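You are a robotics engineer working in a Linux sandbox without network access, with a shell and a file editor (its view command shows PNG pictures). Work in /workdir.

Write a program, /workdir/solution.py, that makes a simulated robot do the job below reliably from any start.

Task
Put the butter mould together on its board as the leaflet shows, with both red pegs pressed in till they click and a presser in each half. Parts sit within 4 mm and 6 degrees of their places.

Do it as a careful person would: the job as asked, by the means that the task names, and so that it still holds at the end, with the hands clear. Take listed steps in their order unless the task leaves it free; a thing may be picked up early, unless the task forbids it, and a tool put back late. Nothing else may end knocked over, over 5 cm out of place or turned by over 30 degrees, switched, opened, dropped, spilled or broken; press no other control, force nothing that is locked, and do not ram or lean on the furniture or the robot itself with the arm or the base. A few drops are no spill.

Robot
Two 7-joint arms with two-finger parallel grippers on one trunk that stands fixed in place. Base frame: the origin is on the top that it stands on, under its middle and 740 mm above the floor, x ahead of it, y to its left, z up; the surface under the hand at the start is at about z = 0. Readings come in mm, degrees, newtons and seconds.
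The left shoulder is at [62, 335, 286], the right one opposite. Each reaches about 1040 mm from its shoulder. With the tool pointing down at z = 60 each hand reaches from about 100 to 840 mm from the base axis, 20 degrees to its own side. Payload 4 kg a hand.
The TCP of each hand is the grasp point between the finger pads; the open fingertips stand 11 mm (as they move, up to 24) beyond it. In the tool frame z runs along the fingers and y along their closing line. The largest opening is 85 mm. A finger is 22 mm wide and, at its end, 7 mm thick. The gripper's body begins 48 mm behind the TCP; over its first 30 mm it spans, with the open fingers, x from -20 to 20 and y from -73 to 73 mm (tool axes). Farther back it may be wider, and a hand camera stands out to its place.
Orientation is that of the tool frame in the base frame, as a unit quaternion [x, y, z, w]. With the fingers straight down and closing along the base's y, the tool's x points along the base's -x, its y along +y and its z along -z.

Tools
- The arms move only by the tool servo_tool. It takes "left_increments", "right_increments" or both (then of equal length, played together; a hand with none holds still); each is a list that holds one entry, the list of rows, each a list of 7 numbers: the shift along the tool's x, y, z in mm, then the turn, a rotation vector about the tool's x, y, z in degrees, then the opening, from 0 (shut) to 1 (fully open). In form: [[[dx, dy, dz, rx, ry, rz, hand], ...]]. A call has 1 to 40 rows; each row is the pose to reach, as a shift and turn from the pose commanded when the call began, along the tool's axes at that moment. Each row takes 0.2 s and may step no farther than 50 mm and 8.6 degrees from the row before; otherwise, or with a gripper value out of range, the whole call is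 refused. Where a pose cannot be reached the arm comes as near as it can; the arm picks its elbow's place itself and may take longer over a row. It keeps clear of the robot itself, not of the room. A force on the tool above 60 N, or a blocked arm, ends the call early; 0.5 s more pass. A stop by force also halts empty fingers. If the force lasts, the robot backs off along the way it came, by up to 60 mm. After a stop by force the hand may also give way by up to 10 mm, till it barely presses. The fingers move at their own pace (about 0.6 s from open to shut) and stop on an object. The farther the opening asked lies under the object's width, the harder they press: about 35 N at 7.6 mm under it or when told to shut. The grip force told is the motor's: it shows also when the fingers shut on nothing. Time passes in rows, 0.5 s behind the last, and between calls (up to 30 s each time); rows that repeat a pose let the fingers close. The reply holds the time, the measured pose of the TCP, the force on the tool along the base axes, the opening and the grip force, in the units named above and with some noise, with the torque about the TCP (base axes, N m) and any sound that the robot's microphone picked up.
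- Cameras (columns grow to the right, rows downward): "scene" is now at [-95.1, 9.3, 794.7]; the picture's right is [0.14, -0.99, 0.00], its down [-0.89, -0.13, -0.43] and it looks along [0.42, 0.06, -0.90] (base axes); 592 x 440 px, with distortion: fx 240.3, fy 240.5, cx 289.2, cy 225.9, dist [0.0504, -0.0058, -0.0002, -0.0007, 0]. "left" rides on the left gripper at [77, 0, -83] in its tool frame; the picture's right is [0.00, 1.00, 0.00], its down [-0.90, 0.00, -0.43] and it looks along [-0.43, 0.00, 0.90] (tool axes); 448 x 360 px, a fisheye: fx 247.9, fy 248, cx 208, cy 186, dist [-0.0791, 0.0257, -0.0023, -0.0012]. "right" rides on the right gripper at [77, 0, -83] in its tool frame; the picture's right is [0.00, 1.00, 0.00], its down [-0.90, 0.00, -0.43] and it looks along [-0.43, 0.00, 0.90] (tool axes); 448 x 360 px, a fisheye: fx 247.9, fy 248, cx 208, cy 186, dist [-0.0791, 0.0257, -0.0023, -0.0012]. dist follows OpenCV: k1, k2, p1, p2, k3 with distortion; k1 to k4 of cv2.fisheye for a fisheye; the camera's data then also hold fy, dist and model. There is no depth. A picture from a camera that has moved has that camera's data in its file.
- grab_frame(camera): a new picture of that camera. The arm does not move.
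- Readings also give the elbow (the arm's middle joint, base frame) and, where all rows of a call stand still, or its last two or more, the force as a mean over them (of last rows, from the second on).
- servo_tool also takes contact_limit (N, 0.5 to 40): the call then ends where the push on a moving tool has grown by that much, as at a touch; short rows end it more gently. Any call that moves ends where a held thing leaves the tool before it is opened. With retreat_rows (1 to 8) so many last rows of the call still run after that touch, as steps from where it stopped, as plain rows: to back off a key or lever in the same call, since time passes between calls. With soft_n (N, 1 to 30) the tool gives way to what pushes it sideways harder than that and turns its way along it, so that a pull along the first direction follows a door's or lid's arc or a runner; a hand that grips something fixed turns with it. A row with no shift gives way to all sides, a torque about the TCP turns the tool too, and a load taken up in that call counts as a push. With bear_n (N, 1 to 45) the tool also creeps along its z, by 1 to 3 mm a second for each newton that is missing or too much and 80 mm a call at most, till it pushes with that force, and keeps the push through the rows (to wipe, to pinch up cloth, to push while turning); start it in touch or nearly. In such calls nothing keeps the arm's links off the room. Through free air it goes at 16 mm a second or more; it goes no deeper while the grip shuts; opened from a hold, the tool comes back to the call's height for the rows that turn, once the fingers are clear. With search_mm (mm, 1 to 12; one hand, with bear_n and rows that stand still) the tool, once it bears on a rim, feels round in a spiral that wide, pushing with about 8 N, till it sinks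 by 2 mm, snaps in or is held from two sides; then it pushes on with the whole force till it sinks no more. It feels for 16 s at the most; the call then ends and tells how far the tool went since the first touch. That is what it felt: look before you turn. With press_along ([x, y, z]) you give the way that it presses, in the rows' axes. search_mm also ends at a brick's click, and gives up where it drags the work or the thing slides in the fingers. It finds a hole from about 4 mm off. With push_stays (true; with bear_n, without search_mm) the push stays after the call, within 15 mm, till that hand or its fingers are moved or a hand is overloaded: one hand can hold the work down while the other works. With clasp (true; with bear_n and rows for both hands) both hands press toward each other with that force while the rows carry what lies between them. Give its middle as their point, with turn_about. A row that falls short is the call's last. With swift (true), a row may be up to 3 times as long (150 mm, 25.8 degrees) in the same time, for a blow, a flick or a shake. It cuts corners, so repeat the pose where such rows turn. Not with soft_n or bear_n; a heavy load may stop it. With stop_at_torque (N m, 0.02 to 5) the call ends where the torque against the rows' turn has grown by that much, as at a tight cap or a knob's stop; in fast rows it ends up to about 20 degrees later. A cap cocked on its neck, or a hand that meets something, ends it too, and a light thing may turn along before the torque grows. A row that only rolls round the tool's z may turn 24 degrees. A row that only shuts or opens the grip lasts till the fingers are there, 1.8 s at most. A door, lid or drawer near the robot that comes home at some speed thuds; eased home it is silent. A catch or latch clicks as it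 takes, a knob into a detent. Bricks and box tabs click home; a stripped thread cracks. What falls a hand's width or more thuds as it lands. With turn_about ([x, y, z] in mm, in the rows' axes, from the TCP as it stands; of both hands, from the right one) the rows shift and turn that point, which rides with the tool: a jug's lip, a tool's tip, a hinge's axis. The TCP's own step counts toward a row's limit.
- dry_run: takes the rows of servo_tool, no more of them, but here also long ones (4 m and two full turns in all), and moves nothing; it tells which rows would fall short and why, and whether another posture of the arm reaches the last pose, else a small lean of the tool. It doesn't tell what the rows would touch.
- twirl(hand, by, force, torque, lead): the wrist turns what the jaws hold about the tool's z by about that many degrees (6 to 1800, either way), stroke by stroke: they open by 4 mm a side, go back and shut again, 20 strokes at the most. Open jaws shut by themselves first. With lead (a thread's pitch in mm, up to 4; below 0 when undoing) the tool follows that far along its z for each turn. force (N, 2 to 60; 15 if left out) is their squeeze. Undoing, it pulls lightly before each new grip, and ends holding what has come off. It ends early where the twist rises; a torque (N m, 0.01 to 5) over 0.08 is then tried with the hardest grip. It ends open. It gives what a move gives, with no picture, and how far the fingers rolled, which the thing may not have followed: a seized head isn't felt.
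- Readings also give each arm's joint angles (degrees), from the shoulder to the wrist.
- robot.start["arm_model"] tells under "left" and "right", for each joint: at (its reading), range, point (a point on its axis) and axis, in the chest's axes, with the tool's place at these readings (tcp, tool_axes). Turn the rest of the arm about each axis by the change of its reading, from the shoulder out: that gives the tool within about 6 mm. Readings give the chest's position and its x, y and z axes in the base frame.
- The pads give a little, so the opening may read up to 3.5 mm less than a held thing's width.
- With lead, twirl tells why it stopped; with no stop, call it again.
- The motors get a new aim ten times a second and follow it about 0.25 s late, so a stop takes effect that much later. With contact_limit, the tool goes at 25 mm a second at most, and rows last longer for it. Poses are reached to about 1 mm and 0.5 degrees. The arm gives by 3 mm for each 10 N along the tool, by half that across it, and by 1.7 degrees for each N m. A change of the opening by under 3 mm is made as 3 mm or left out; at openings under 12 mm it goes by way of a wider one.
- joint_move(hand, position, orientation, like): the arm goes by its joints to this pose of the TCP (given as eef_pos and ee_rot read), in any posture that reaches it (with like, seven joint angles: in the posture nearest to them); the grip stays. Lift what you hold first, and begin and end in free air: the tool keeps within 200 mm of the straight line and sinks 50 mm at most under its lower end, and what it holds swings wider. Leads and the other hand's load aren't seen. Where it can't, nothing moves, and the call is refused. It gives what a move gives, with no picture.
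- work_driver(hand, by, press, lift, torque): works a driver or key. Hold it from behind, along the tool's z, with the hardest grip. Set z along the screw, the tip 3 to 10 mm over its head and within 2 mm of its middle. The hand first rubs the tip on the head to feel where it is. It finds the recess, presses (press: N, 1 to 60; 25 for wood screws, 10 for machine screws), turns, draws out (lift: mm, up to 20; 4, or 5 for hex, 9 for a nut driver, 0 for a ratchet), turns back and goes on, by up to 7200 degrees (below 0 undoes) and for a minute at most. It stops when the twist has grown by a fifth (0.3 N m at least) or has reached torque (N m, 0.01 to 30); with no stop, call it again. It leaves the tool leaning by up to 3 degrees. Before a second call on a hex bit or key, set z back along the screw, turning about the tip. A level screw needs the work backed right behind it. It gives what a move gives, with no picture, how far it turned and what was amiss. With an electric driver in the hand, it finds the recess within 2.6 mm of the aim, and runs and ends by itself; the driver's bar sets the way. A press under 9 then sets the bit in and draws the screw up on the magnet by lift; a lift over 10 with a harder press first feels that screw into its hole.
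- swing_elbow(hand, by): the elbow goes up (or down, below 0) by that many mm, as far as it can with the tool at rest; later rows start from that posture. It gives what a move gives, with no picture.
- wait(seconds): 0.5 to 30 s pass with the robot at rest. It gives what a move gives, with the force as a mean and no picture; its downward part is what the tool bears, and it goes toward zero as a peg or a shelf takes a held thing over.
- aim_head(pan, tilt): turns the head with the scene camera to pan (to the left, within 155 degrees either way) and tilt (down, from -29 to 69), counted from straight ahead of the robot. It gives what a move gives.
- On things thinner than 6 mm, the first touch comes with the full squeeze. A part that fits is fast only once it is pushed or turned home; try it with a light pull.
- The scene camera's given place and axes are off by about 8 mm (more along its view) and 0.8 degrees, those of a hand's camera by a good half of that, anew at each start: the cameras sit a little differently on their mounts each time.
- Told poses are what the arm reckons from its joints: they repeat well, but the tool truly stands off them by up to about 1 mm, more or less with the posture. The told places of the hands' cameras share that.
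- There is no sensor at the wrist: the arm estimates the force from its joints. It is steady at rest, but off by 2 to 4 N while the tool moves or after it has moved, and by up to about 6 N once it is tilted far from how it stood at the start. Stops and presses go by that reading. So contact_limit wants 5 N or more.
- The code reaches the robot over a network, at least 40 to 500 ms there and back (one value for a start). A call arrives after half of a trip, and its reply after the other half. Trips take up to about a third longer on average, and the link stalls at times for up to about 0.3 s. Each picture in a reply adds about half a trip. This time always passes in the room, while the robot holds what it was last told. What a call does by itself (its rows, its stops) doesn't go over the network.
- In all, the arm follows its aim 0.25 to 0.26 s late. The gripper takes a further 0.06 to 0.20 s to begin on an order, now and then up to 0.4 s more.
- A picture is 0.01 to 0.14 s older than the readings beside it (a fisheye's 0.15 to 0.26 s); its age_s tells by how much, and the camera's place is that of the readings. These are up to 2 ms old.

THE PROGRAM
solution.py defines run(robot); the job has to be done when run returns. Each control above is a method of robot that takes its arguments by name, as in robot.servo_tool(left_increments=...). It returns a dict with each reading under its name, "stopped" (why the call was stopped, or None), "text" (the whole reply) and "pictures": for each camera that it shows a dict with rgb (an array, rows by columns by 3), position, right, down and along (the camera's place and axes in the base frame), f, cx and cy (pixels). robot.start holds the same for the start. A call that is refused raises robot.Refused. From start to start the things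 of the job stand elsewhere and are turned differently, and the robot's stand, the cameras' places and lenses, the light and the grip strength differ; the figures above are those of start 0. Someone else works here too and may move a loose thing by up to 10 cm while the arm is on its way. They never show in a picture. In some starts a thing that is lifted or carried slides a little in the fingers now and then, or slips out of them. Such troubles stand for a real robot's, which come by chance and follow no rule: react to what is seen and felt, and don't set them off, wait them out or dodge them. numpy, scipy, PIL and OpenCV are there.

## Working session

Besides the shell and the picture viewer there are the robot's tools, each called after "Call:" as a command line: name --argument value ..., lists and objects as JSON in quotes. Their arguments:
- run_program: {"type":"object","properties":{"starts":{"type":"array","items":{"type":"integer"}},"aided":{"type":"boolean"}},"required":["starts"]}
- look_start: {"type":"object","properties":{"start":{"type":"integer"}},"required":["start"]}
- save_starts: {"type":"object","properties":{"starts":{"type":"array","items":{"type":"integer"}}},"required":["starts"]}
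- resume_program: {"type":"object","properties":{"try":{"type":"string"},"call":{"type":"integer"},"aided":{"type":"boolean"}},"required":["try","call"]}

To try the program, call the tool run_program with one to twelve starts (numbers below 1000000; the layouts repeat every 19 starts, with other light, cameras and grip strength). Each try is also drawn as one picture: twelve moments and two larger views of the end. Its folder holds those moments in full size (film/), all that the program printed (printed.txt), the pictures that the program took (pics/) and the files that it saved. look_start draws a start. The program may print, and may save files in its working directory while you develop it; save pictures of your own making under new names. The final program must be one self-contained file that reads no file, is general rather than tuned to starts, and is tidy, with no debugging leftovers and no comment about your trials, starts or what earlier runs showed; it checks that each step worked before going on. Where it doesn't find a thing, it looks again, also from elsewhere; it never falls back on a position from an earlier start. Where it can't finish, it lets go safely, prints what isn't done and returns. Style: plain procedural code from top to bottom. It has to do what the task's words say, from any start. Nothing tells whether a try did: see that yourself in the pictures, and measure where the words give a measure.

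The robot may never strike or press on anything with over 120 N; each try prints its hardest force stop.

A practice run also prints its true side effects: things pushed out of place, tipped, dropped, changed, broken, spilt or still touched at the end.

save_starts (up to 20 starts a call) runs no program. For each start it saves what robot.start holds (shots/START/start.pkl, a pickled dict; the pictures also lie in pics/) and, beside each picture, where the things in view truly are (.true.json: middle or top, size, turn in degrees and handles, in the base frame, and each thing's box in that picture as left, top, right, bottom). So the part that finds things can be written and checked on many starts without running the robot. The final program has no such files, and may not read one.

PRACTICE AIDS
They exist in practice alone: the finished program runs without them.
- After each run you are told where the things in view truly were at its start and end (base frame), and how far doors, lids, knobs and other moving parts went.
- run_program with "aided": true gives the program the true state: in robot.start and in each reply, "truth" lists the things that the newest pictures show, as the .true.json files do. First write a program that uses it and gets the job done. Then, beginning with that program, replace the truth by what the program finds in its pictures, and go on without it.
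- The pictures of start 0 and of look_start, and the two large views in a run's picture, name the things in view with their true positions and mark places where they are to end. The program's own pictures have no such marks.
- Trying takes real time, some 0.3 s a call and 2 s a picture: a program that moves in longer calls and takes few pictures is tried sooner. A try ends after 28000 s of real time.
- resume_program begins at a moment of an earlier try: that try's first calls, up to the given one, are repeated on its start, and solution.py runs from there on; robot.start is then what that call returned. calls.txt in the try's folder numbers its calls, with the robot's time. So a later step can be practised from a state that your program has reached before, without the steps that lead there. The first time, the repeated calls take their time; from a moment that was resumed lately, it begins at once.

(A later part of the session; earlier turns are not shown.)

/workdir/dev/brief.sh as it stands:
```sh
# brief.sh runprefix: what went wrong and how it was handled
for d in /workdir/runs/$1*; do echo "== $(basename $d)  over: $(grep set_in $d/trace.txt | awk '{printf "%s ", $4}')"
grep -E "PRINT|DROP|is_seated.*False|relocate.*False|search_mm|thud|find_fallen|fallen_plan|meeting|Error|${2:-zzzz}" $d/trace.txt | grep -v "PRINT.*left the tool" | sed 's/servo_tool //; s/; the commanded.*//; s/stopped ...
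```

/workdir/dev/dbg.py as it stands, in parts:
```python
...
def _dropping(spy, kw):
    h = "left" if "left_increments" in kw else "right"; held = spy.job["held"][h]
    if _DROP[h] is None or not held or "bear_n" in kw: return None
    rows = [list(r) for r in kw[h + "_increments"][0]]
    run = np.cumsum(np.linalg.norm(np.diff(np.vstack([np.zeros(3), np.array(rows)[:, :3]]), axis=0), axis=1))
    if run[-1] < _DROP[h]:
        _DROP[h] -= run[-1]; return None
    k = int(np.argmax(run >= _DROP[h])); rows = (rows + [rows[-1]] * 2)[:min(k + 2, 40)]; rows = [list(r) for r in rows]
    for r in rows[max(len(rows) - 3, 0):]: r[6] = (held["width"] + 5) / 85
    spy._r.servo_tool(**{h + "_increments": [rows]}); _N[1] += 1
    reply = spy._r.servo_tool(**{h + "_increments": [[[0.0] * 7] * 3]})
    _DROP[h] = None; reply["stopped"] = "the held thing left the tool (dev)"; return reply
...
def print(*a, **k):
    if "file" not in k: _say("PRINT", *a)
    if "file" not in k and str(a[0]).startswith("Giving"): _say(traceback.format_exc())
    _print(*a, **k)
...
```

Call:
run_program --starts '[103,112,113,114,115,116,117,118]' --aided true

```text
start 103: the program ran to its end; ended at 781 s after 401 calls; force stops 0; side effects: none; picture: runs/029_start103/film.png
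truly, at the start (base frame, mm): mould board middle [185.0, 58.0, 14.0], turned 64.0 degrees; carved plate middle [387.0, -31.0, 8.0], turned 129.0 degrees; long side board middle [214.0, -287.0, 36.0], turned -98.0 degrees; thick end board middle [381.0, 233.0, 28.0], turned 26.0 degrees; butter presser middle [481.0, -552.0, 34.0], turned 166.0 degrees; long side board middle [265.0, -294.0, 36.0], turned -98.0 degrees; thick end board middle [374.0, 408.0, 28.0], turned 88.0 degrees; butter presser middle [364.0, -271.0, 34.0], turned -54.0 degrees; thin divider middle [162.0, -280.0, 28.0], turned -98.0 degrees; locking peg middle [281.0, -438.0, 50.0], turned -100.0 degrees; locking peg middle [330.0, -447.0, 50.0], turned -100.0 degrees; leaflet middle [624.0, -25.0, 133.0], turned -91.0 degrees; peg block middle [305.0, -443.0, 23.0], turned -100.0 degrees; cream crock middle [620.0, -520.0, 59.0], turned -90.0 degrees; draining rack middle [214.0, -287.0, 10.0], turned -98.0 degrees
truly, at the end (base frame, mm): mould board middle [184.0, 55.0, 14.0], turned 64.0 degrees; long side board middle [213.0, 41.0, 48.0], turned -116.0 degrees; thick end board middle [217.0, 123.0, 48.0], turned -26.0 degrees; butter presser middle [169.0, 24.0, 69.0], turned -116.0 degrees; long side board middle [156.0, 69.0, 48.0], turned 64.0 degrees; thick end board middle [151.0, -13.0, 48.0], turned -26.0 degrees; butter presser middle [200.0, 86.0, 69.0], turned 63.0 degrees; thin divider middle [185.0, 55.0, 55.0], turned 154.0 degrees; locking peg middle [217.0, 123.0, 53.0], turned -10.0 degrees; locking peg middle [151.0, -12.0, 53.0], turned -11.0 degrees; draining rack middle [214.0, -287.0, 10.0], turned -98.0 degrees; butter crock middle [620.0, 320.0, 59.0],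 turned -90.0 degrees; peg block middle [305.0, -443.0, 23.0], turned -100.0 degrees
Trouble: the right arm didn't get there (stopped in row 7 (right hand): the held thing left the tool).
Trouble: the left arm didn't get there (stopped in row 7 (left hand): the held thing left the tool).
The mould is together.

start 112: the program ran to its end; ended at 776 s after 437 calls; force stops 0; side effects: none; picture: runs/029_start112/film.png
truly, at the start (base frame, mm): mould board middle [193.0, 133.0, 14.0], turned 84.0 degrees; carved plate middle [368.0, 73.0, 8.0], turned -88.0 degrees; long side board middle [171.0, -158.0, 36.0], turned -65.0 degrees; thick end board middle [255.0, 388.0, 28.0], turned 27.0 degrees; butter presser middle [361.0, -173.0, 34.0], turned -130.0 degrees; long side board middle [218.0, -136.0, 36.0], turned -65.0 degrees; thick end board middle [200.0, 535.0, 28.0], turned -50.0 degrees; butter presser middle [262.0, -480.0, 34.0], turned 81.0 degrees; thin divider middle [124.0, -180.0, 28.0], turned -65.0 degrees; locking peg middle [192.0, -354.0, 50.0], turned -75.0 degrees; locking peg middle [241.0, -341.0, 50.0], turned -75.0 degrees; leaflet middle [584.0, 21.0, 133.0], turned -89.0 degrees; cream crock middle [570.0, -370.0, 59.0], turned -90.0 degrees; peg block middle [217.0, -347.0, 23.0], turned -75.0 degrees; draining rack middle [171.0, -158.0, 10.0], turned -65.0 degrees
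truly, at the end (base frame, mm): mould board middle [193.0, 133.0, 14.0], turned 84.0 degrees; long side board middle [226.0, 130.0, 48.0], turned -96.0 degrees; thick end board middle [202.0, 208.0, 48.0], turned -6.0 degrees; butter presser middle [190.0, 98.0, 69.0], turned 84.0 degrees; long side board middle [162.0, 137.0, 48.0], turned -96.0 degrees; thick end board middle [186.0, 58.0, 48.0], turned 174.0 degrees; butter presser middle [198.0, 168.0, 69.0], turned 83.0 degrees; thin divider middle [194.0, 133.0, 55.0], turned -6.0 degrees; locking peg middle [201.0, 208.0, 53.0], turned -141.0 degrees; locking peg middle [185.0, 58.0, 53.0], turned 9.0 degrees; peg block middle [216.0, -347.0, 23.0], turned -75.0 degrees; draining rack middle [171.0, -158.0, 10.0], turned -65.0 degrees; leaflet middle [584.0, 21.0, 133.0], turned -89.0 degrees; cream crock middle [570.0, -370.0, 59.0], turned -90.0 degrees
Trouble: the right arm didn't get there (stopped in row 5 (right hand): the held thing left the tool).
Trouble: the left arm didn't get there (stopped in row 5 (left hand): the held thing left the tool).
Trouble: the left arm didn't get there (stopped in row 17 (left hand): the held thing left the tool).
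The mould is together.

start 113: the program ran to its end; ended at 602 s after 332 calls; force stops 0; side effects: none; picture: runs/029_start113/film.png
truly, at the start (base frame, mm): mould board middle [156.0, 125.0, 14.0], turned -88.0 degrees; carved plate middle [337.0, 116.0, 8.0], turned -48.0 degrees; long side board middle [127.0, -151.0, 36.0], turned -81.0 degrees; thick end board middle [401.0, 296.0, 28.0], turned -63.0 degrees; butter presser middle [318.0, -146.0, 34.0], turned -35.0 degrees; long side board middle [179.0, -143.0, 36.0], turned -81.0 degrees; thick end board middle [295.0, 352.0, 28.0], turned -177.0 degrees; butter presser middle [383.0, -360.0, 34.0], turned 128.0 degrees; thin divider middle [76.0, -158.0, 28.0], turned -81.0 degrees; locking peg middle [244.0, -363.0, 50.0], turned -101.0 degrees; locking peg middle [293.0, -373.0, 50.0], turned -101.0 degrees; leaflet middle [535.0, -39.0, 133.0], turned -96.0 degrees; cream crock middle [520.0, -420.0, 59.0], turned -90.0 degrees; butter crock middle [520.0, 420.0, 59.0], turned -90.0 degrees; peg block middle [268.0, -368.0, 23.0], turned -101.0 degrees
truly, at the end (base frame, mm): mould board middle [156.0, 127.0, 14.0], turned -87.0 degrees; long side board middle [124.0, 125.0, 48.0], turned 93.0 degrees; thick end board middle [159.0, 51.0, 48.0], turned -177.0 degrees; butter presser middle [154.0, 162.0, 69.0], turned 93.0 degrees; long side board middle [188.0, 128.0, 48.0], turned -87.0 degrees; thick end board middle [152.0, 202.0, 48.0], turned 3.0 degrees; butter presser middle [158.0, 92.0, 69.0], turned -88.0 degrees; thin divider middle [156.0, 127.0, 55.0], turned -177.0 degrees; locking peg middle [152.0, 202.0, 53.0], turned -40.0 degrees;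 locking peg middle [159.0, 52.0, 53.0], turned -12.0 degrees; peg block middle [268.0, -368.0, 23.0], turned -101.0 degrees; draining rack middle [127.0, -151.0, 10.0], turned -81.0 degrees; leaflet middle [535.0, -39.0, 133.0], turned -96.0 degrees; cream crock middle [520.0, -420.0, 59.0], turned -90.0 degrees
The mould is together.

start 114: the program ran to its end; ended at 723 s after 344 calls; force stops 0; side effects: none; picture: runs/029_start114/film.png
truly, at the start (base frame, mm): mould board middle [184.0, 118.0, 14.0], turned 82.0 degrees; carved plate middle [357.0, 173.0, 8.0], turned 123.0 degrees; long side board middle [429.0, -217.0, 36.0], turned -98.0 degrees; thick end board middle [354.0, 314.0, 28.0], turned -107.0 degrees; butter presser middle [158.0, -141.0, 34.0], turned 140.0 degrees; long side board middle [481.0, -224.0, 36.0], turned -98.0 degrees; thick end board middle [175.0, 372.0, 28.0], turned 98.0 degrees; butter presser middle [460.0, -399.0, 34.0], turned 17.0 degrees; thin divider middle [378.0, -209.0, 28.0], turned -98.0 degrees; locking peg middle [235.0, -348.0, 50.0], turned -87.0 degrees; locking peg middle [285.0, -345.0, 50.0], turned -87.0 degrees; leaflet middle [637.0, 24.0, 133.0], turned -89.0 degrees; draining rack middle [429.0, -217.0, 10.0], turned -98.0 degrees; cream crock middle [620.0, -420.0, 59.0], turned -90.0 degrees; peg block middle [260.0, -347.0, 23.0], turned -87.0 degrees; butter crock middle [620.0, 420.0, 59.0], turned -90.0 degrees
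truly, at the end (base frame, mm): mould board middle [184.0, 117.0, 14.0], turned 82.0 degrees; long side board middle [153.0, 122.0, 48.0], turned 81.0 degrees; thick end board middle [174.0, 43.0, 48.0], turned 172.0 degrees; butter presser middle [190.0, 152.0, 69.0], turned 81.0 degrees; long side board middle [216.0, 113.0, 48.0], turned 81.0 degrees; thick end board middle [195.0, 192.0, 48.0], turned -8.0 degrees; butter presser middle [179.0, 84.0, 69.0], turned -99.0 degrees; thin divider middle [185.0, 118.0, 55.0], turned -8.0 degrees; locking peg middle [173.0, 43.0, 53.0], turned -154.0 degrees; locking peg middle [195.0, 192.0, 53.0], turned 1.0 degrees; peg block middle [260.0, -347.0, 23.0], turned -87.0 degrees; draining rack middle [427.0, -216.0, 10.0], turned -98.0 degrees; cream crock middle [620.0, -420.0, 59.0], turned -90.0 degrees; leaflet middle [637.0, 24.0, 133.0], turned -89.0 degrees
The mould is together.

start 115: the program ran to its end; ended at 1090 s after 592 calls; force stops 0; side effects: none; picture: runs/029_start115/film.png
truly, at the start (base frame, mm): mould board middle [303.0, 385.0, 14.0], turned 173.0 degrees; carved plate middle [470.0, 160.0, 8.0], turned 62.0 degrees; long side board middle [173.0, 147.0, 36.0], turned -129.0 degrees; thick end board middle [632.0, 444.0, 28.0], turned 14.0 degrees; butter presser middle [40.0, 213.0, 34.0], turned -169.0 degrees; long side board middle [213.0, 114.0, 36.0], turned -129.0 degrees; thick end board middle [528.0, 266.0, 28.0], turned -33.0 degrees; butter presser middle [-10.0, -157.0, 34.0], turned -53.0 degrees; thin divider middle [132.0, 179.0, 28.0], turned -129.0 degrees; locking peg middle [138.0, -52.0, 50.0], turned -149.0 degrees; locking peg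 middle [165.0, -95.0, 50.0], turned -149.0 degrees; leaflet middle [584.0, -31.0, 133.0], turned -140.0 degrees; peg block middle [151.0, -73.0, 23.0], turned -149.0 degrees; draining rack middle [173.0, 147.0, 10.0], turned -129.0 degrees
truly, at the end (base frame, mm): mould board middle [294.0, 385.0, 14.0], turned 173.0 degrees; long side board middle [290.0, 353.0, 48.0], turned -8.0 degrees; thick end board middle [368.0, 375.0, 48.0], turned 83.0 degrees; butter presser middle [260.0, 389.0, 69.0], turned 173.0 degrees; long side board middle [298.0, 417.0, 48.0], turned -8.0 degrees; thick end board middle [220.0, 395.0, 48.0], turned 83.0 degrees; butter presser middle [327.0, 380.0, 69.0], turned -8.0 degrees; thin divider middle [294.0, 385.0, 55.0], turned 83.0 degrees; locking peg middle [220.0, 395.0, 53.0], turned 99.0 degrees; locking peg middle [369.0, 376.0, 53.0], turned -81.0 degrees; peg block middle [152.0, -73.0, 23.0], turned -149.0 degrees; draining rack middle [173.0, 146.0, 10.0], turned -129.0 degrees; cream crock middle [212.0, -382.0, 59.0], turned -135.0 degrees; leaflet middle [584.0, -31.0, 133.0], turned -140.0 degrees
Trouble: the side doesn't go in.
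Trouble: the end isn't seen in its seat.
Trouble: the right arm didn't get there (stopped in row 6 (right hand): the held thing left the tool).
Trouble: the right arm didn't get there (stopped in row 7 (right hand): the held thing left the tool).
Trouble: the right arm didn't get there (stopped in row 7 (right hand): the held thing left the tool).
Trouble: the divider doesn't go in.
Trouble: the presser has been moved.
Trouble: no clear way for the left arm.
The mould is together.

start 116: the program ran to its end; ended at 585 s after 326 calls; force stops 0; side effects: none; picture: runs/029_start116/film.png
truly, at the start (base frame, mm): mould board middle [177.0, 97.0, 14.0], turned -83.0 degrees; carved plate middle [343.0, -4.0, 8.0], turned -141.0 degrees; long side board middle [144.0, -167.0, 36.0], turned -104.0 degrees; thick end board middle [348.0, 407.0, 28.0], turned -6.0 degrees; butter presser middle [338.0, -246.0, 34.0], turned -162.0 degrees; long side board middle [194.0, -179.0, 36.0], turned -104.0 degrees; thick end board middle [366.0, 298.0, 28.0], turned 66.0 degrees; butter presser middle [305.0, -514.0, 34.0], turned 26.0 degrees; thin divider middle [93.0, -154.0, 28.0], turned -104.0 degrees; locking peg middle [216.0, -396.0, 50.0], turned -69.0 degrees; locking peg middle [262.0, -378.0, 50.0], turned -69.0 degrees; leaflet middle [600.0, 20.0, 133.0], turned -89.0 degrees; cream crock middle [570.0, -420.0, 59.0], turned -90.0 degrees; peg block middle [239.0, -387.0, 23.0], turned -69.0 degrees
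truly, at the end (base frame, mm): mould board middle [177.0, 97.0, 14.0], turned -83.0 degrees; long side board middle [145.0, 92.0, 48.0], turned 97.0 degrees; thick end board middle [168.0, 171.0, 48.0], turned 7.0 degrees; butter presser middle [182.0, 63.0, 69.0], turned -82.0 degrees; long side board middle [209.0, 100.0, 48.0], turned -83.0 degrees; thick end board middle [186.0, 22.0, 48.0], turned 7.0 degrees; butter presser middle [172.0, 132.0, 69.0], turned 97.0 degrees; thin divider middle [177.0, 96.0, 55.0], turned -173.0 degrees; locking peg middle [168.0, 171.0, 53.0], turned 145.0 degrees; locking peg middle [186.0, 22.0, 53.0], turned -4.0 degrees; draining rack middle [144.0, -167.0, 10.0], turned -104.0 degrees; peg block middle [239.0, -387.0, 23.0], turned -68.0 degrees; leaflet middle [600.0, 20.0, 133.0], turned -89.0 degrees
The mould is together.

start 117: the program ran to its end; ended at 750 s after 370 calls; force stops 0; side effects: none; picture: runs/029_start117/film.png
truly, at the start (base frame, mm): mould board middle [226.0, 210.0, 14.0], turned -101.0 degrees; carved plate middle [394.0, 27.0, 8.0], turned 48.0 degrees; long side board middle [260.0, -229.0, 36.0], turned -59.0 degrees; thick end board middle [410.0, 247.0, 28.0], turned -20.0 degrees; butter presser middle [416.0, -229.0, 34.0], turned -12.0 degrees; long side board middle [305.0, -202.0, 36.0], turned -59.0 degrees; thick end board middle [249.0, 455.0, 28.0], turned -175.0 degrees; butter presser middle [215.0, -419.0, 34.0], turned -81.0 degrees; thin divider middle [216.0, -256.0, 28.0], turned -59.0 degrees; locking peg middle [281.0, -403.0, 50.0], turned -92.0 degrees; locking peg middle [331.0, -404.0, 50.0], turned -92.0 degrees; leaflet middle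 [581.0, 21.0, 133.0], turned -91.0 degrees; cream crock middle [570.0, -470.0, 59.0], turned -90.0 degrees; peg block middle [306.0, -404.0, 23.0], turned -92.0 degrees; draining rack middle [260.0, -229.0, 10.0], turned -59.0 degrees; butter crock middle [570.0, 370.0, 59.0], turned -90.0 degrees
truly, at the end (base frame, mm): mould board middle [226.0, 210.0, 14.0], turned -101.0 degrees; long side board middle [195.0, 217.0, 48.0], turned 79.0 degrees; thick end board middle [212.0, 136.0, 48.0], turned -12.0 degrees; butter presser middle [220.0, 176.0, 69.0], turned 79.0 degrees; long side board middle [258.0, 204.0, 48.0], turned 79.0 degrees; thick end board middle [241.0, 284.0, 48.0], turned 169.0 degrees; butter presser middle [233.0, 245.0, 69.0], turned -101.0 degrees; thin divider middle [226.0, 211.0, 55.0], turned 168.0 degrees; locking peg middle [241.0, 284.0, 53.0], turned -75.0 degrees; locking peg middle [211.0, 137.0, 53.0], turned -16.0 degrees; draining rack middle [260.0, -229.0, 10.0], turned -59.0 degrees; peg block middle [306.0, -404.0, 23.0], turned -92.0 degrees; leaflet middle [581.0, 21.0, 133.0], turned -91.0 degrees
Trouble: the plate isn't where it was.
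The mould is together.

start 118: the program ran to its end; ended at 649 s after 319 calls; force stops 0; side effects: none; picture: runs/029_start118/film.png
truly, at the start (base frame, mm): mould board middle [206.0, 155.0, 14.0], turned -80.0 degrees; carved plate middle [352.0, -31.0, 8.0], turned 101.0 degrees; long side board middle [205.0, -192.0, 36.0], turned -88.0 degrees; thick end board middle [334.0, 238.0, 28.0], turned -97.0 degrees; butter presser middle [315.0, -529.0, 34.0], turned 174.0 degrees; long side board middle [257.0, -190.0, 36.0], turned -88.0 degrees; thick end board middle [309.0, 432.0, 28.0], turned -44.0 degrees; butter presser middle [421.0, -296.0, 34.0], turned 120.0 degrees; thin divider middle [153.0, -194.0, 28.0], turned -88.0 degrees; locking peg middle [302.0, -431.0, 50.0], turned -63.0 degrees; locking peg middle [347.0, -409.0, 50.0], turned -63.0 degrees; leaflet middle [571.0, -23.0, 133.0], turned -92.0 degrees; cream crock middle [570.0, -470.0, 59.0], turned -90.0 degrees; peg block middle [324.0, -420.0, 23.0], turned -63.0 degrees
truly, at the end (base frame, mm): mould board middle [206.0, 155.0, 14.0], turned -80.0 degrees; long side board middle [238.0, 160.0, 48.0], turned -80.0 degrees; thick end board middle [219.0, 80.0, 48.0], turned 10.0 degrees; butter presser middle [212.0, 121.0, 69.0], turned -80.0 degrees; long side board middle [175.0, 149.0, 48.0], turned -80.0 degrees; thick end board middle [193.0, 228.0, 48.0], turned 10.0 degrees; butter presser middle [201.0, 189.0, 69.0], turned -81.0 degrees; thin divider middle [206.0, 154.0, 55.0], turned -170.0 degrees; locking peg middle [193.0, 229.0, 53.0], turned 94.0 degrees; locking peg middle [218.0, 81.0, 53.0], turned 34.0 degrees; draining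 rack middle [203.0, -192.0, 10.0], turned -88.0 degrees; peg block middle [324.0, -420.0, 23.0], turned -63.0 degrees; leaflet middle [571.0, -23.0, 133.0], turned -92.0 degrees
The mould is together.
```

```bash
cd /workdir; sh dev/brief.sh 029 MEM 130
```

```text
== 029_start103  over: 0.6 -1.0 -0.7 0.0 -0.8 0.1 -3.5 -3.8 0.6 1.0 
[48] right {} STOP: slip r7; pos [386.3 -32.  154.2] F [ 1.3 -1.1 -0.1] w 6.2 ['heard: thud']
[67] find_fallen plate True [0.94, 0.94, 0.94, 0.94]  [388.4 -32.1   8.1  -0.   -0.    1. ]  (6.1s)
[157] left {} STOP: slip r7;  pos [381.3 233.  184.4] F [-0.9  0.5  0.9] w 0.0 ['heard: thud']
[174] find_fallen end True [0.88, 0.85, 0.85, 0.85]  [362.5 278.4  12.1  -0.    1.   -0. ]  (7.9s)
[198] fallen_plan end left tilt 14 cost 82 w56 at [-47.9  12.7  28. ] (1.4s)
[212] meeting [434.3  17.9 152.8 -16.9  44.9] left at [-48.6  11.6  28.7] z [-0.1 -0.7 -0.7] right at [ 0.   0.  52.9] z [ 0.1  0.
[401] PRINT The mould is together.
[401] MEM 278 cpu 107
== 029_start112  over: 0.1 -0.1 1.1 0.4 0.9 1.3 -2.0 0.7 1.8 0.7 
[117] find_fallen side True [0.83, 0.82, 0.8, 0.8]  [ 217.8 -135.5   36.    -0.    -0.     1. ]  (8.4s)
[171] find_fallen end True [0.83, 0.81, 0.81, 0.81]  [255.1 388.3  27.   -0.    0.    1. ]  (7.9s)
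[234] left {} STOP: slip r17; pos [183.8 -92.4 208.1] F [-0.6 -1.7  0.1] w 0.0 ['heard: thud']
[253] find_fallen divider True [0.88, 0.88, 0.86, 0.86]  [184.2 -66.8  10.8  -0.1   1.   -0.1]  (10.5s)
[253] fallen_plan divider left tilt 16 cost 103 w41 at [-49.7  17.5  20.5] (1.3s)
[266] meeting [432.    7.5 156.5 -19.5  43.4] left at [-49.8  17.4  21.1] z [-0.1 -0.7 -0.7] right at [ 0.   0.  41.2] z [ 0.1  0.
[437] PRINT The mould is together.
[437] MEM 279 cpu 120
== 029_start113  over: 0.2 -0.2 0.5 0.2 -0.3 -0.5 -4.3 0.5 0.6 0.7 
[332] PRINT The mould is together.
[332] MEM 278 cpu 90
== 029_start114  over: 0.4 0.1 -0.4 0.2 0.1 -0.8 -2.4 -3.0 1.0 1.1 
[344] PRINT The mould is together.
[344] MEM 275 cpu 89
== 029_start115  over: -0.3 0.8 4.6 0.3 0.6 -0.1 5.0 -0.1 -2.9 -3.3 1.2 0.1 
[107] PRINT Trouble: the side doesn't go in.
[182] is_seated end False q[0.67, 0.8] [-4.1  1.1  2.7  0.8  1.3  0.3] (0.0s)
[182] PRINT Trouble: the end isn't seen in its seat.
[198] find_fallen end True []  [229.1 393.9  48.2   0.    0.    1. ] seated (7.4s)
[230] find_fallen divider True [0.79, 0.78, 0.78, 0.77]  [133.1 181.3  28.8  -0.    0.    1. ]  (12.2s)
[242] right {} STOP: slip r7; pos [135.7 184.5 172.9] F [ 0.9  0.3 -0.4] w 0.0 ['heard: thud']
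[261] find_fallen divider True [0.85, 0.83, 0.82, 0.78]  [132.7 180.8  28.6   0.    0.    1. ]  (7.4s)
[280] right {} STOP: slip r7; pos [162.5 187.2 308.1] F [ 0.9  0.9 -0.6] w 0.0 ['heard: thud']
[301] find_fallen divider True [0.83, 0.82, 0.82, 0.81]  [250.9  65.2   9.9   0.    1.    0.2]  (7.3s)
[301] fallen_plan divider right tilt 9 cost 112 w41 at [46.7 19.2 20.5] (1.5s)
[314] meeting [ 359.8   -8.2  164.3 -162.3   47.5] right at [47.  19.5 21.3] z [-0.1  0.7 -0.7] left at [-2.9  0.  43.1] z [ 0.1 -
[339] left {'bear_n': 13, 'search_mm': 4} STOP:  pos [296.1 387.9  82. ] F [ 8.6 -2.9  9.2] w 10.1 []
[340] PRINT Trouble: the divider doesn't go in.
[371] find_fallen divider True [0.87, 0.83, 0.82, 0.82]  [299.9 -13.1  20.1   0.    0.    1. ]  (7.1s)
[535] PRINT Trouble: the presser has been moved.
[536] PRINT Trouble: no clear way for the left arm.
[592] PRINT The mould is together.
[592] MEM 278 cpu 172
== 029_start116  over: -0.4 -1.0 -0.1 0.2 0.5 0.4 1.1 -0.3 1.2 1.1 
[326] PRINT The mould is together.
[326] MEM 276 cpu 90
== 029_start117  over: -0.0 0.3 -0.5 -0.2 0.2 0.7 -2.5 -1.6 0.7 0.2 
[47] relocate plate False [394.4  26.6  -0.1  47.8   0.1] q[0.19, 0.58, 0.48, 0.51, 0.6] (0.5s)
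[47] PRINT Trouble: the plate isn't where it was.
[66] find_fallen plate True [0.95, 0.95, 0.95, 0.95]  [301.6  18.2   7.8  -0.    0.    1. ]  (6.3s)
[370] PRINT The mould is together.
[370] MEM 276 cpu 98
== 029_start118  over: 0.2 -0.5 -0.1 0.7 0.7 0.2 1.4 -2.9 0.5 -0.3 
[319] PRINT The mould is together.
[319] MEM 278 cpu 85
```

```bash
cd /workdir; f() { grep -E "servo_tool|press_down|set_in|is_seated|PRINT|look_at_load |relocate|plan" runs/029_start$1/trace.txt | awk -F'[][]' -v a=$2 -v b=$3 '$2>=a && $2<=b' | sed 's/the force on the tool chan[a-z]*//; s/servo_tool//' | cut -c1-150; }; f 115 96 107; echo; f 115 160 182; echo; f 115 328 345; echo; f 115 530 545
```

```text
[96] look_at_load w12.0 [  7.1  -0.3 -55.4  -0.4  14.1  -0.1] q[0.73, 0.74, 0.74] (1.4s)
[96] relocate board True [302.8 384.7   1.1 172.7   0. ] q[0.83] (0.1s)
[98] look_at_load w12.0 [  7.   -0.3 -55.4  -0.4  14.1  -0.1] q[0.75, 0.75, 0.76] (1.0s)
[98] relocate board True [302.8 384.6   1.1 172.7   0. ] q[0.79] (0.1s)
[99]  left {'contact_limit': 7.0} STOP: stopped in row 10 (left hand):  pos [318.5 349.9  79.4] F [1.3 0.3 0.2] w 12.0 []
[100]  left {'bear_n': 13} STOP:  pos [318.7 350.   79.4] F [ 0.3  0.2 13.1] w 12.0 []
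[101] press_down eased: z 79.4 F [ 0.6 -0.3  5. ] (6.5s)
[103]  left {'bear_n': 13} STOP:  pos [317.4 350.5  79.2] F [ 6.7 -0.9 11.5] w 12.0 []
[104] press_down eased: z 79.2 F [ 7.3 -1.   6. ] (6.6s)
[105]  left {'contact_limit': 10.0} STOP: stopped in row 10 (left hand):  pos [321.3 350.   77.9] F [0.1 0.1 1.7] w 12.0 []
[106]  left {'bear_n': 13} STOP:  pos [321.8 349.8  77.1] F [-0.9  0.2 13.1] w 12.0 []
[107] press_down eased: z 77.2 F [0.2 0.1 5.1] (6.4s)
[107] set_in over 4.6 (32.0s)
[107] PRINT Trouble: the side doesn't go in.

[163] relocate end True [527.4 265.3   0.3 147.2   0.2] q[0.82] (0.1s)
[166] relocate end True [527.  265.5   0.5 147.    0. ] q[0.87] (0.1s)
[171] look_at_load w22.1 [-19.8   0.2 -51.2  -0.1  27.    0. ] q[0.89, 0.88, 0.88] (1.7s)
[174] look_at_load w22.1 [-19.7   0.1 -51.2  -0.1  27.   -0.1] q[0.8, 0.8, 0.75] (1.2s)
[174] relocate board True [303.7 384.7   0.7 172.9   0.1] q[0.82] (0.2s)
[176] look_at_load w22.1 [-19.9  -0.  -51.1  -0.1  27.   -0.2] q[0.83, 0.82, 0.82] (1.0s)
[176] relocate board True [303.8 384.5   1.3 172.8   0.1] q[0.82] (0.1s)
[178] look_at_load w22.1 [-19.9  -0.1 -51.   -0.2  27.   -0.3] q[0.84, 0.84, 0.8] (1.1s)
[178] relocate board True [303.9 384.5   1.1 172.8   0.1] q[0.79] (0.1s)
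[179]  left {'contact_limit': 7.0} STOP: stopped in row 25 (left hand):  pos [230.7 399.4  75.5] F [ 1.6 -0.7  1.4] w 22.1 []
[179] set_in over -0.1 (12.8s)
[182] relocate board True [304.4 384.6   0.9 173.    0.1] q[0.8] (0.1s)
[182] is_seated end False q[0.67, 0.8] [-4.1  1.1  2.7  0.8  1.3  0.3] (0.0s)
[182] PRINT Trouble: the end isn't seen in its seat.

[331] look_at_load w10.1 [ -5.9   0.5 -41.8   0.5  13.9  -0.1] q[0.83, 0.83, 0.81] (1.4s)
[331] relocate board True [304.5 384.    0.3 172.8   0.1] q[0.84] (0.2s)
[333] look_at_load w10.1 [ -5.9   0.4 -41.8   0.3  13.9  -0. ] q[0.8, 0.8, 0.79] (1.1s)
[333] relocate board True [304.2 383.7   0.5 172.7   0. ] q[0.81] (0.2s)
[335] look_at_load w10.1 [ -5.9   0.2 -41.7   0.1  13.9   0. ] q[0.78, 0.78, 0.78] (0.9s)
[335] relocate board True [304.2 383.8   0.3 172.7   0.1] q[0.8] (0.2s)
[336]  left {'contact_limit': 7.0} STOP: stopped in row 18 (left hand):  pos [304.4 388.2  82.5] F [1.1 0.7 2.4] w 10.1 []
[337]  left {'bear_n': 13} STOP:  pos [304.5 388.   82.3] F [ 0.1  0.2 11.4] w 10.1 []
[338] press_down eased: z 82.3 F [0.9 0.6 5.7] (8.8s)
[339]  left {'bear_n': 13, 'search_mm': 4} STOP:  pos [296.1 387.9  82. ] F [ 8.6 -2.9  9.2] w 10.1 []
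[340] press_down eased: z 82.2 F [ 7.7 -0.7  3.6] (57.9s)
[340] set_in over 5.0 (73.8s)
[340] PRINT Trouble: the divider doesn't go in.

[532] relocate presser True [ 39.9 213.5   0.7  11.9   0.2] q[0.82] (0.1s)
[535] relocate presser True [-14.  237.4   0.7  10.6   0.2] q[0.26, 0.84, 0.48, 0.82, 0.44] (0.4s)
[535] PRINT Trouble: the presser has been moved.
[536] direct_plan presser left tilt 38 cost 31 w24.0 at [-7.3  0.  72.5] (0.5s)
[536] PRINT Trouble: no clear way for the left arm.
[536] direct_plan presser right tilt 27 cost 52 w24.0 at [-0.  -5.3 73.2] (0.5s)
[543] relocate presser True [-14.5 237.7   0.5  10.7   0.2] q[0.81] (0.1s)
```

```bash
cd /workdir; cat > dev/lint.py <<'EOF'
import ast,sys,re
s=open(sys.argv[1]).read(); t=ast.parse(s)
loads={n.id for n in ast.walk(t) if isinstance(n,ast.Name) and isinstance(n.ctx,ast.Load)}
for n in t.body:
    if isinstance(n,ast.FunctionDef):
        if n.name not in loads and n.name!='run': print('unused fn',n.name)
        l={x.id for x in ast.walk(n) if isinstance(x,ast.Name) and isinstance(x.ctx,ast.Load)}
        st={x.id for x in ast.walk(n) if isinstance(x,ast.Name) and isinstance(x.ctx,ast.Store)}|{a.arg for x in ast.walk(n) if isinstance(x,ast.arguments) for a in x.args}
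        if st-l-{'_'}: print(n.name,'unused',st-l-{'_'})
    elif isinstance(n,ast.Assign):
        for x in ast.walk(n):
            if isinstance(x,ast.Name) and isinstance(x.ctx,ast.Store) and x.id not in loads: print('unused const',x.id)
L=s.split('\n')
for i,l in enumerate(L):
    if l.startswith('# -----') and not(L[i-1]=='' and L[i-2]==''): print('spacing',i+1,l)
    if l.startswith('def ') and L[i-1]=='' and L[i-2]!='' and not L[i-2].startswith('#'): print('spacing',i+1,l)
    if l!=l.rstrip(): print('trailing',i+1)
    if i>2 and l==L[i-1]==L[i-2]=='': print('blank3',i+1)
print(len(L),'lines'); print([l for l in L if re.search(r'truth|open\(|pickle|start \d|trial|debug',l)])
EOF
cat src/[a-z]*_*.py > /tmp/final.py; python3 dev/lint.py /tmp/final.py
```

```text
spacing 254 # ---------------------------------------------------------------- pictures
spacing 725 # ---------------------------------------------------------------- kinematics
1987 lines
[]
```

View /workdir/runs/029_start115/film.png

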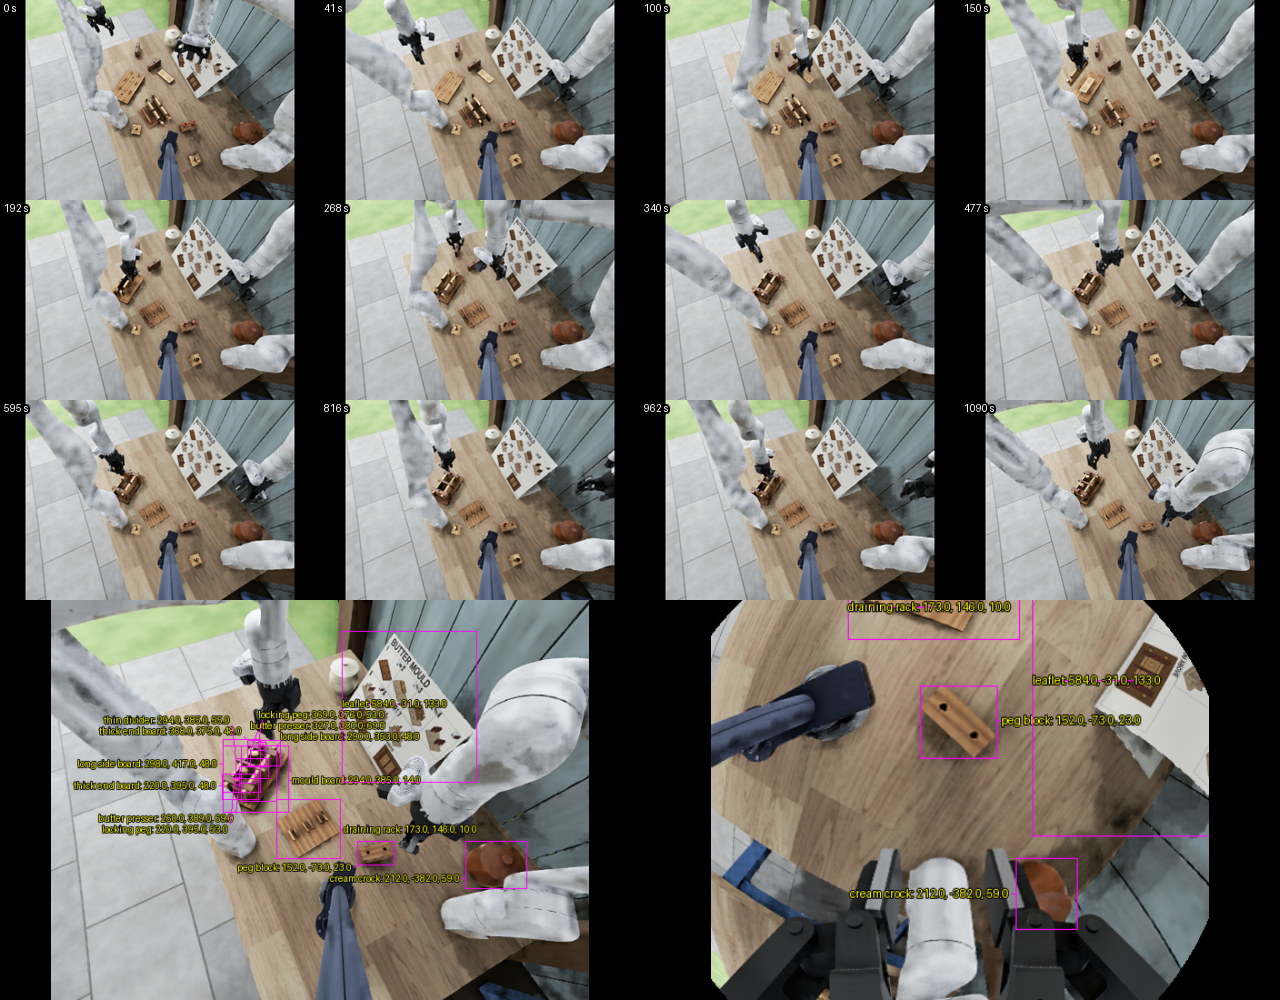

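```bash
cd /workdir; for f in src/c_vision.py src/e_arms.py; do printf '\n' | cat - $f > /tmp/x && mv /tmp/x $f; done; cat src/[a-z]*_*.py > solution.py; python3 dev/lint.py solution.py; python3 -c "import solution"; rm -rf __pycache__; md5sum solution.py
```

```text
1989 lines
[]
be9a1cb1e632220e3b2e28b3686362cc  solution.py
```

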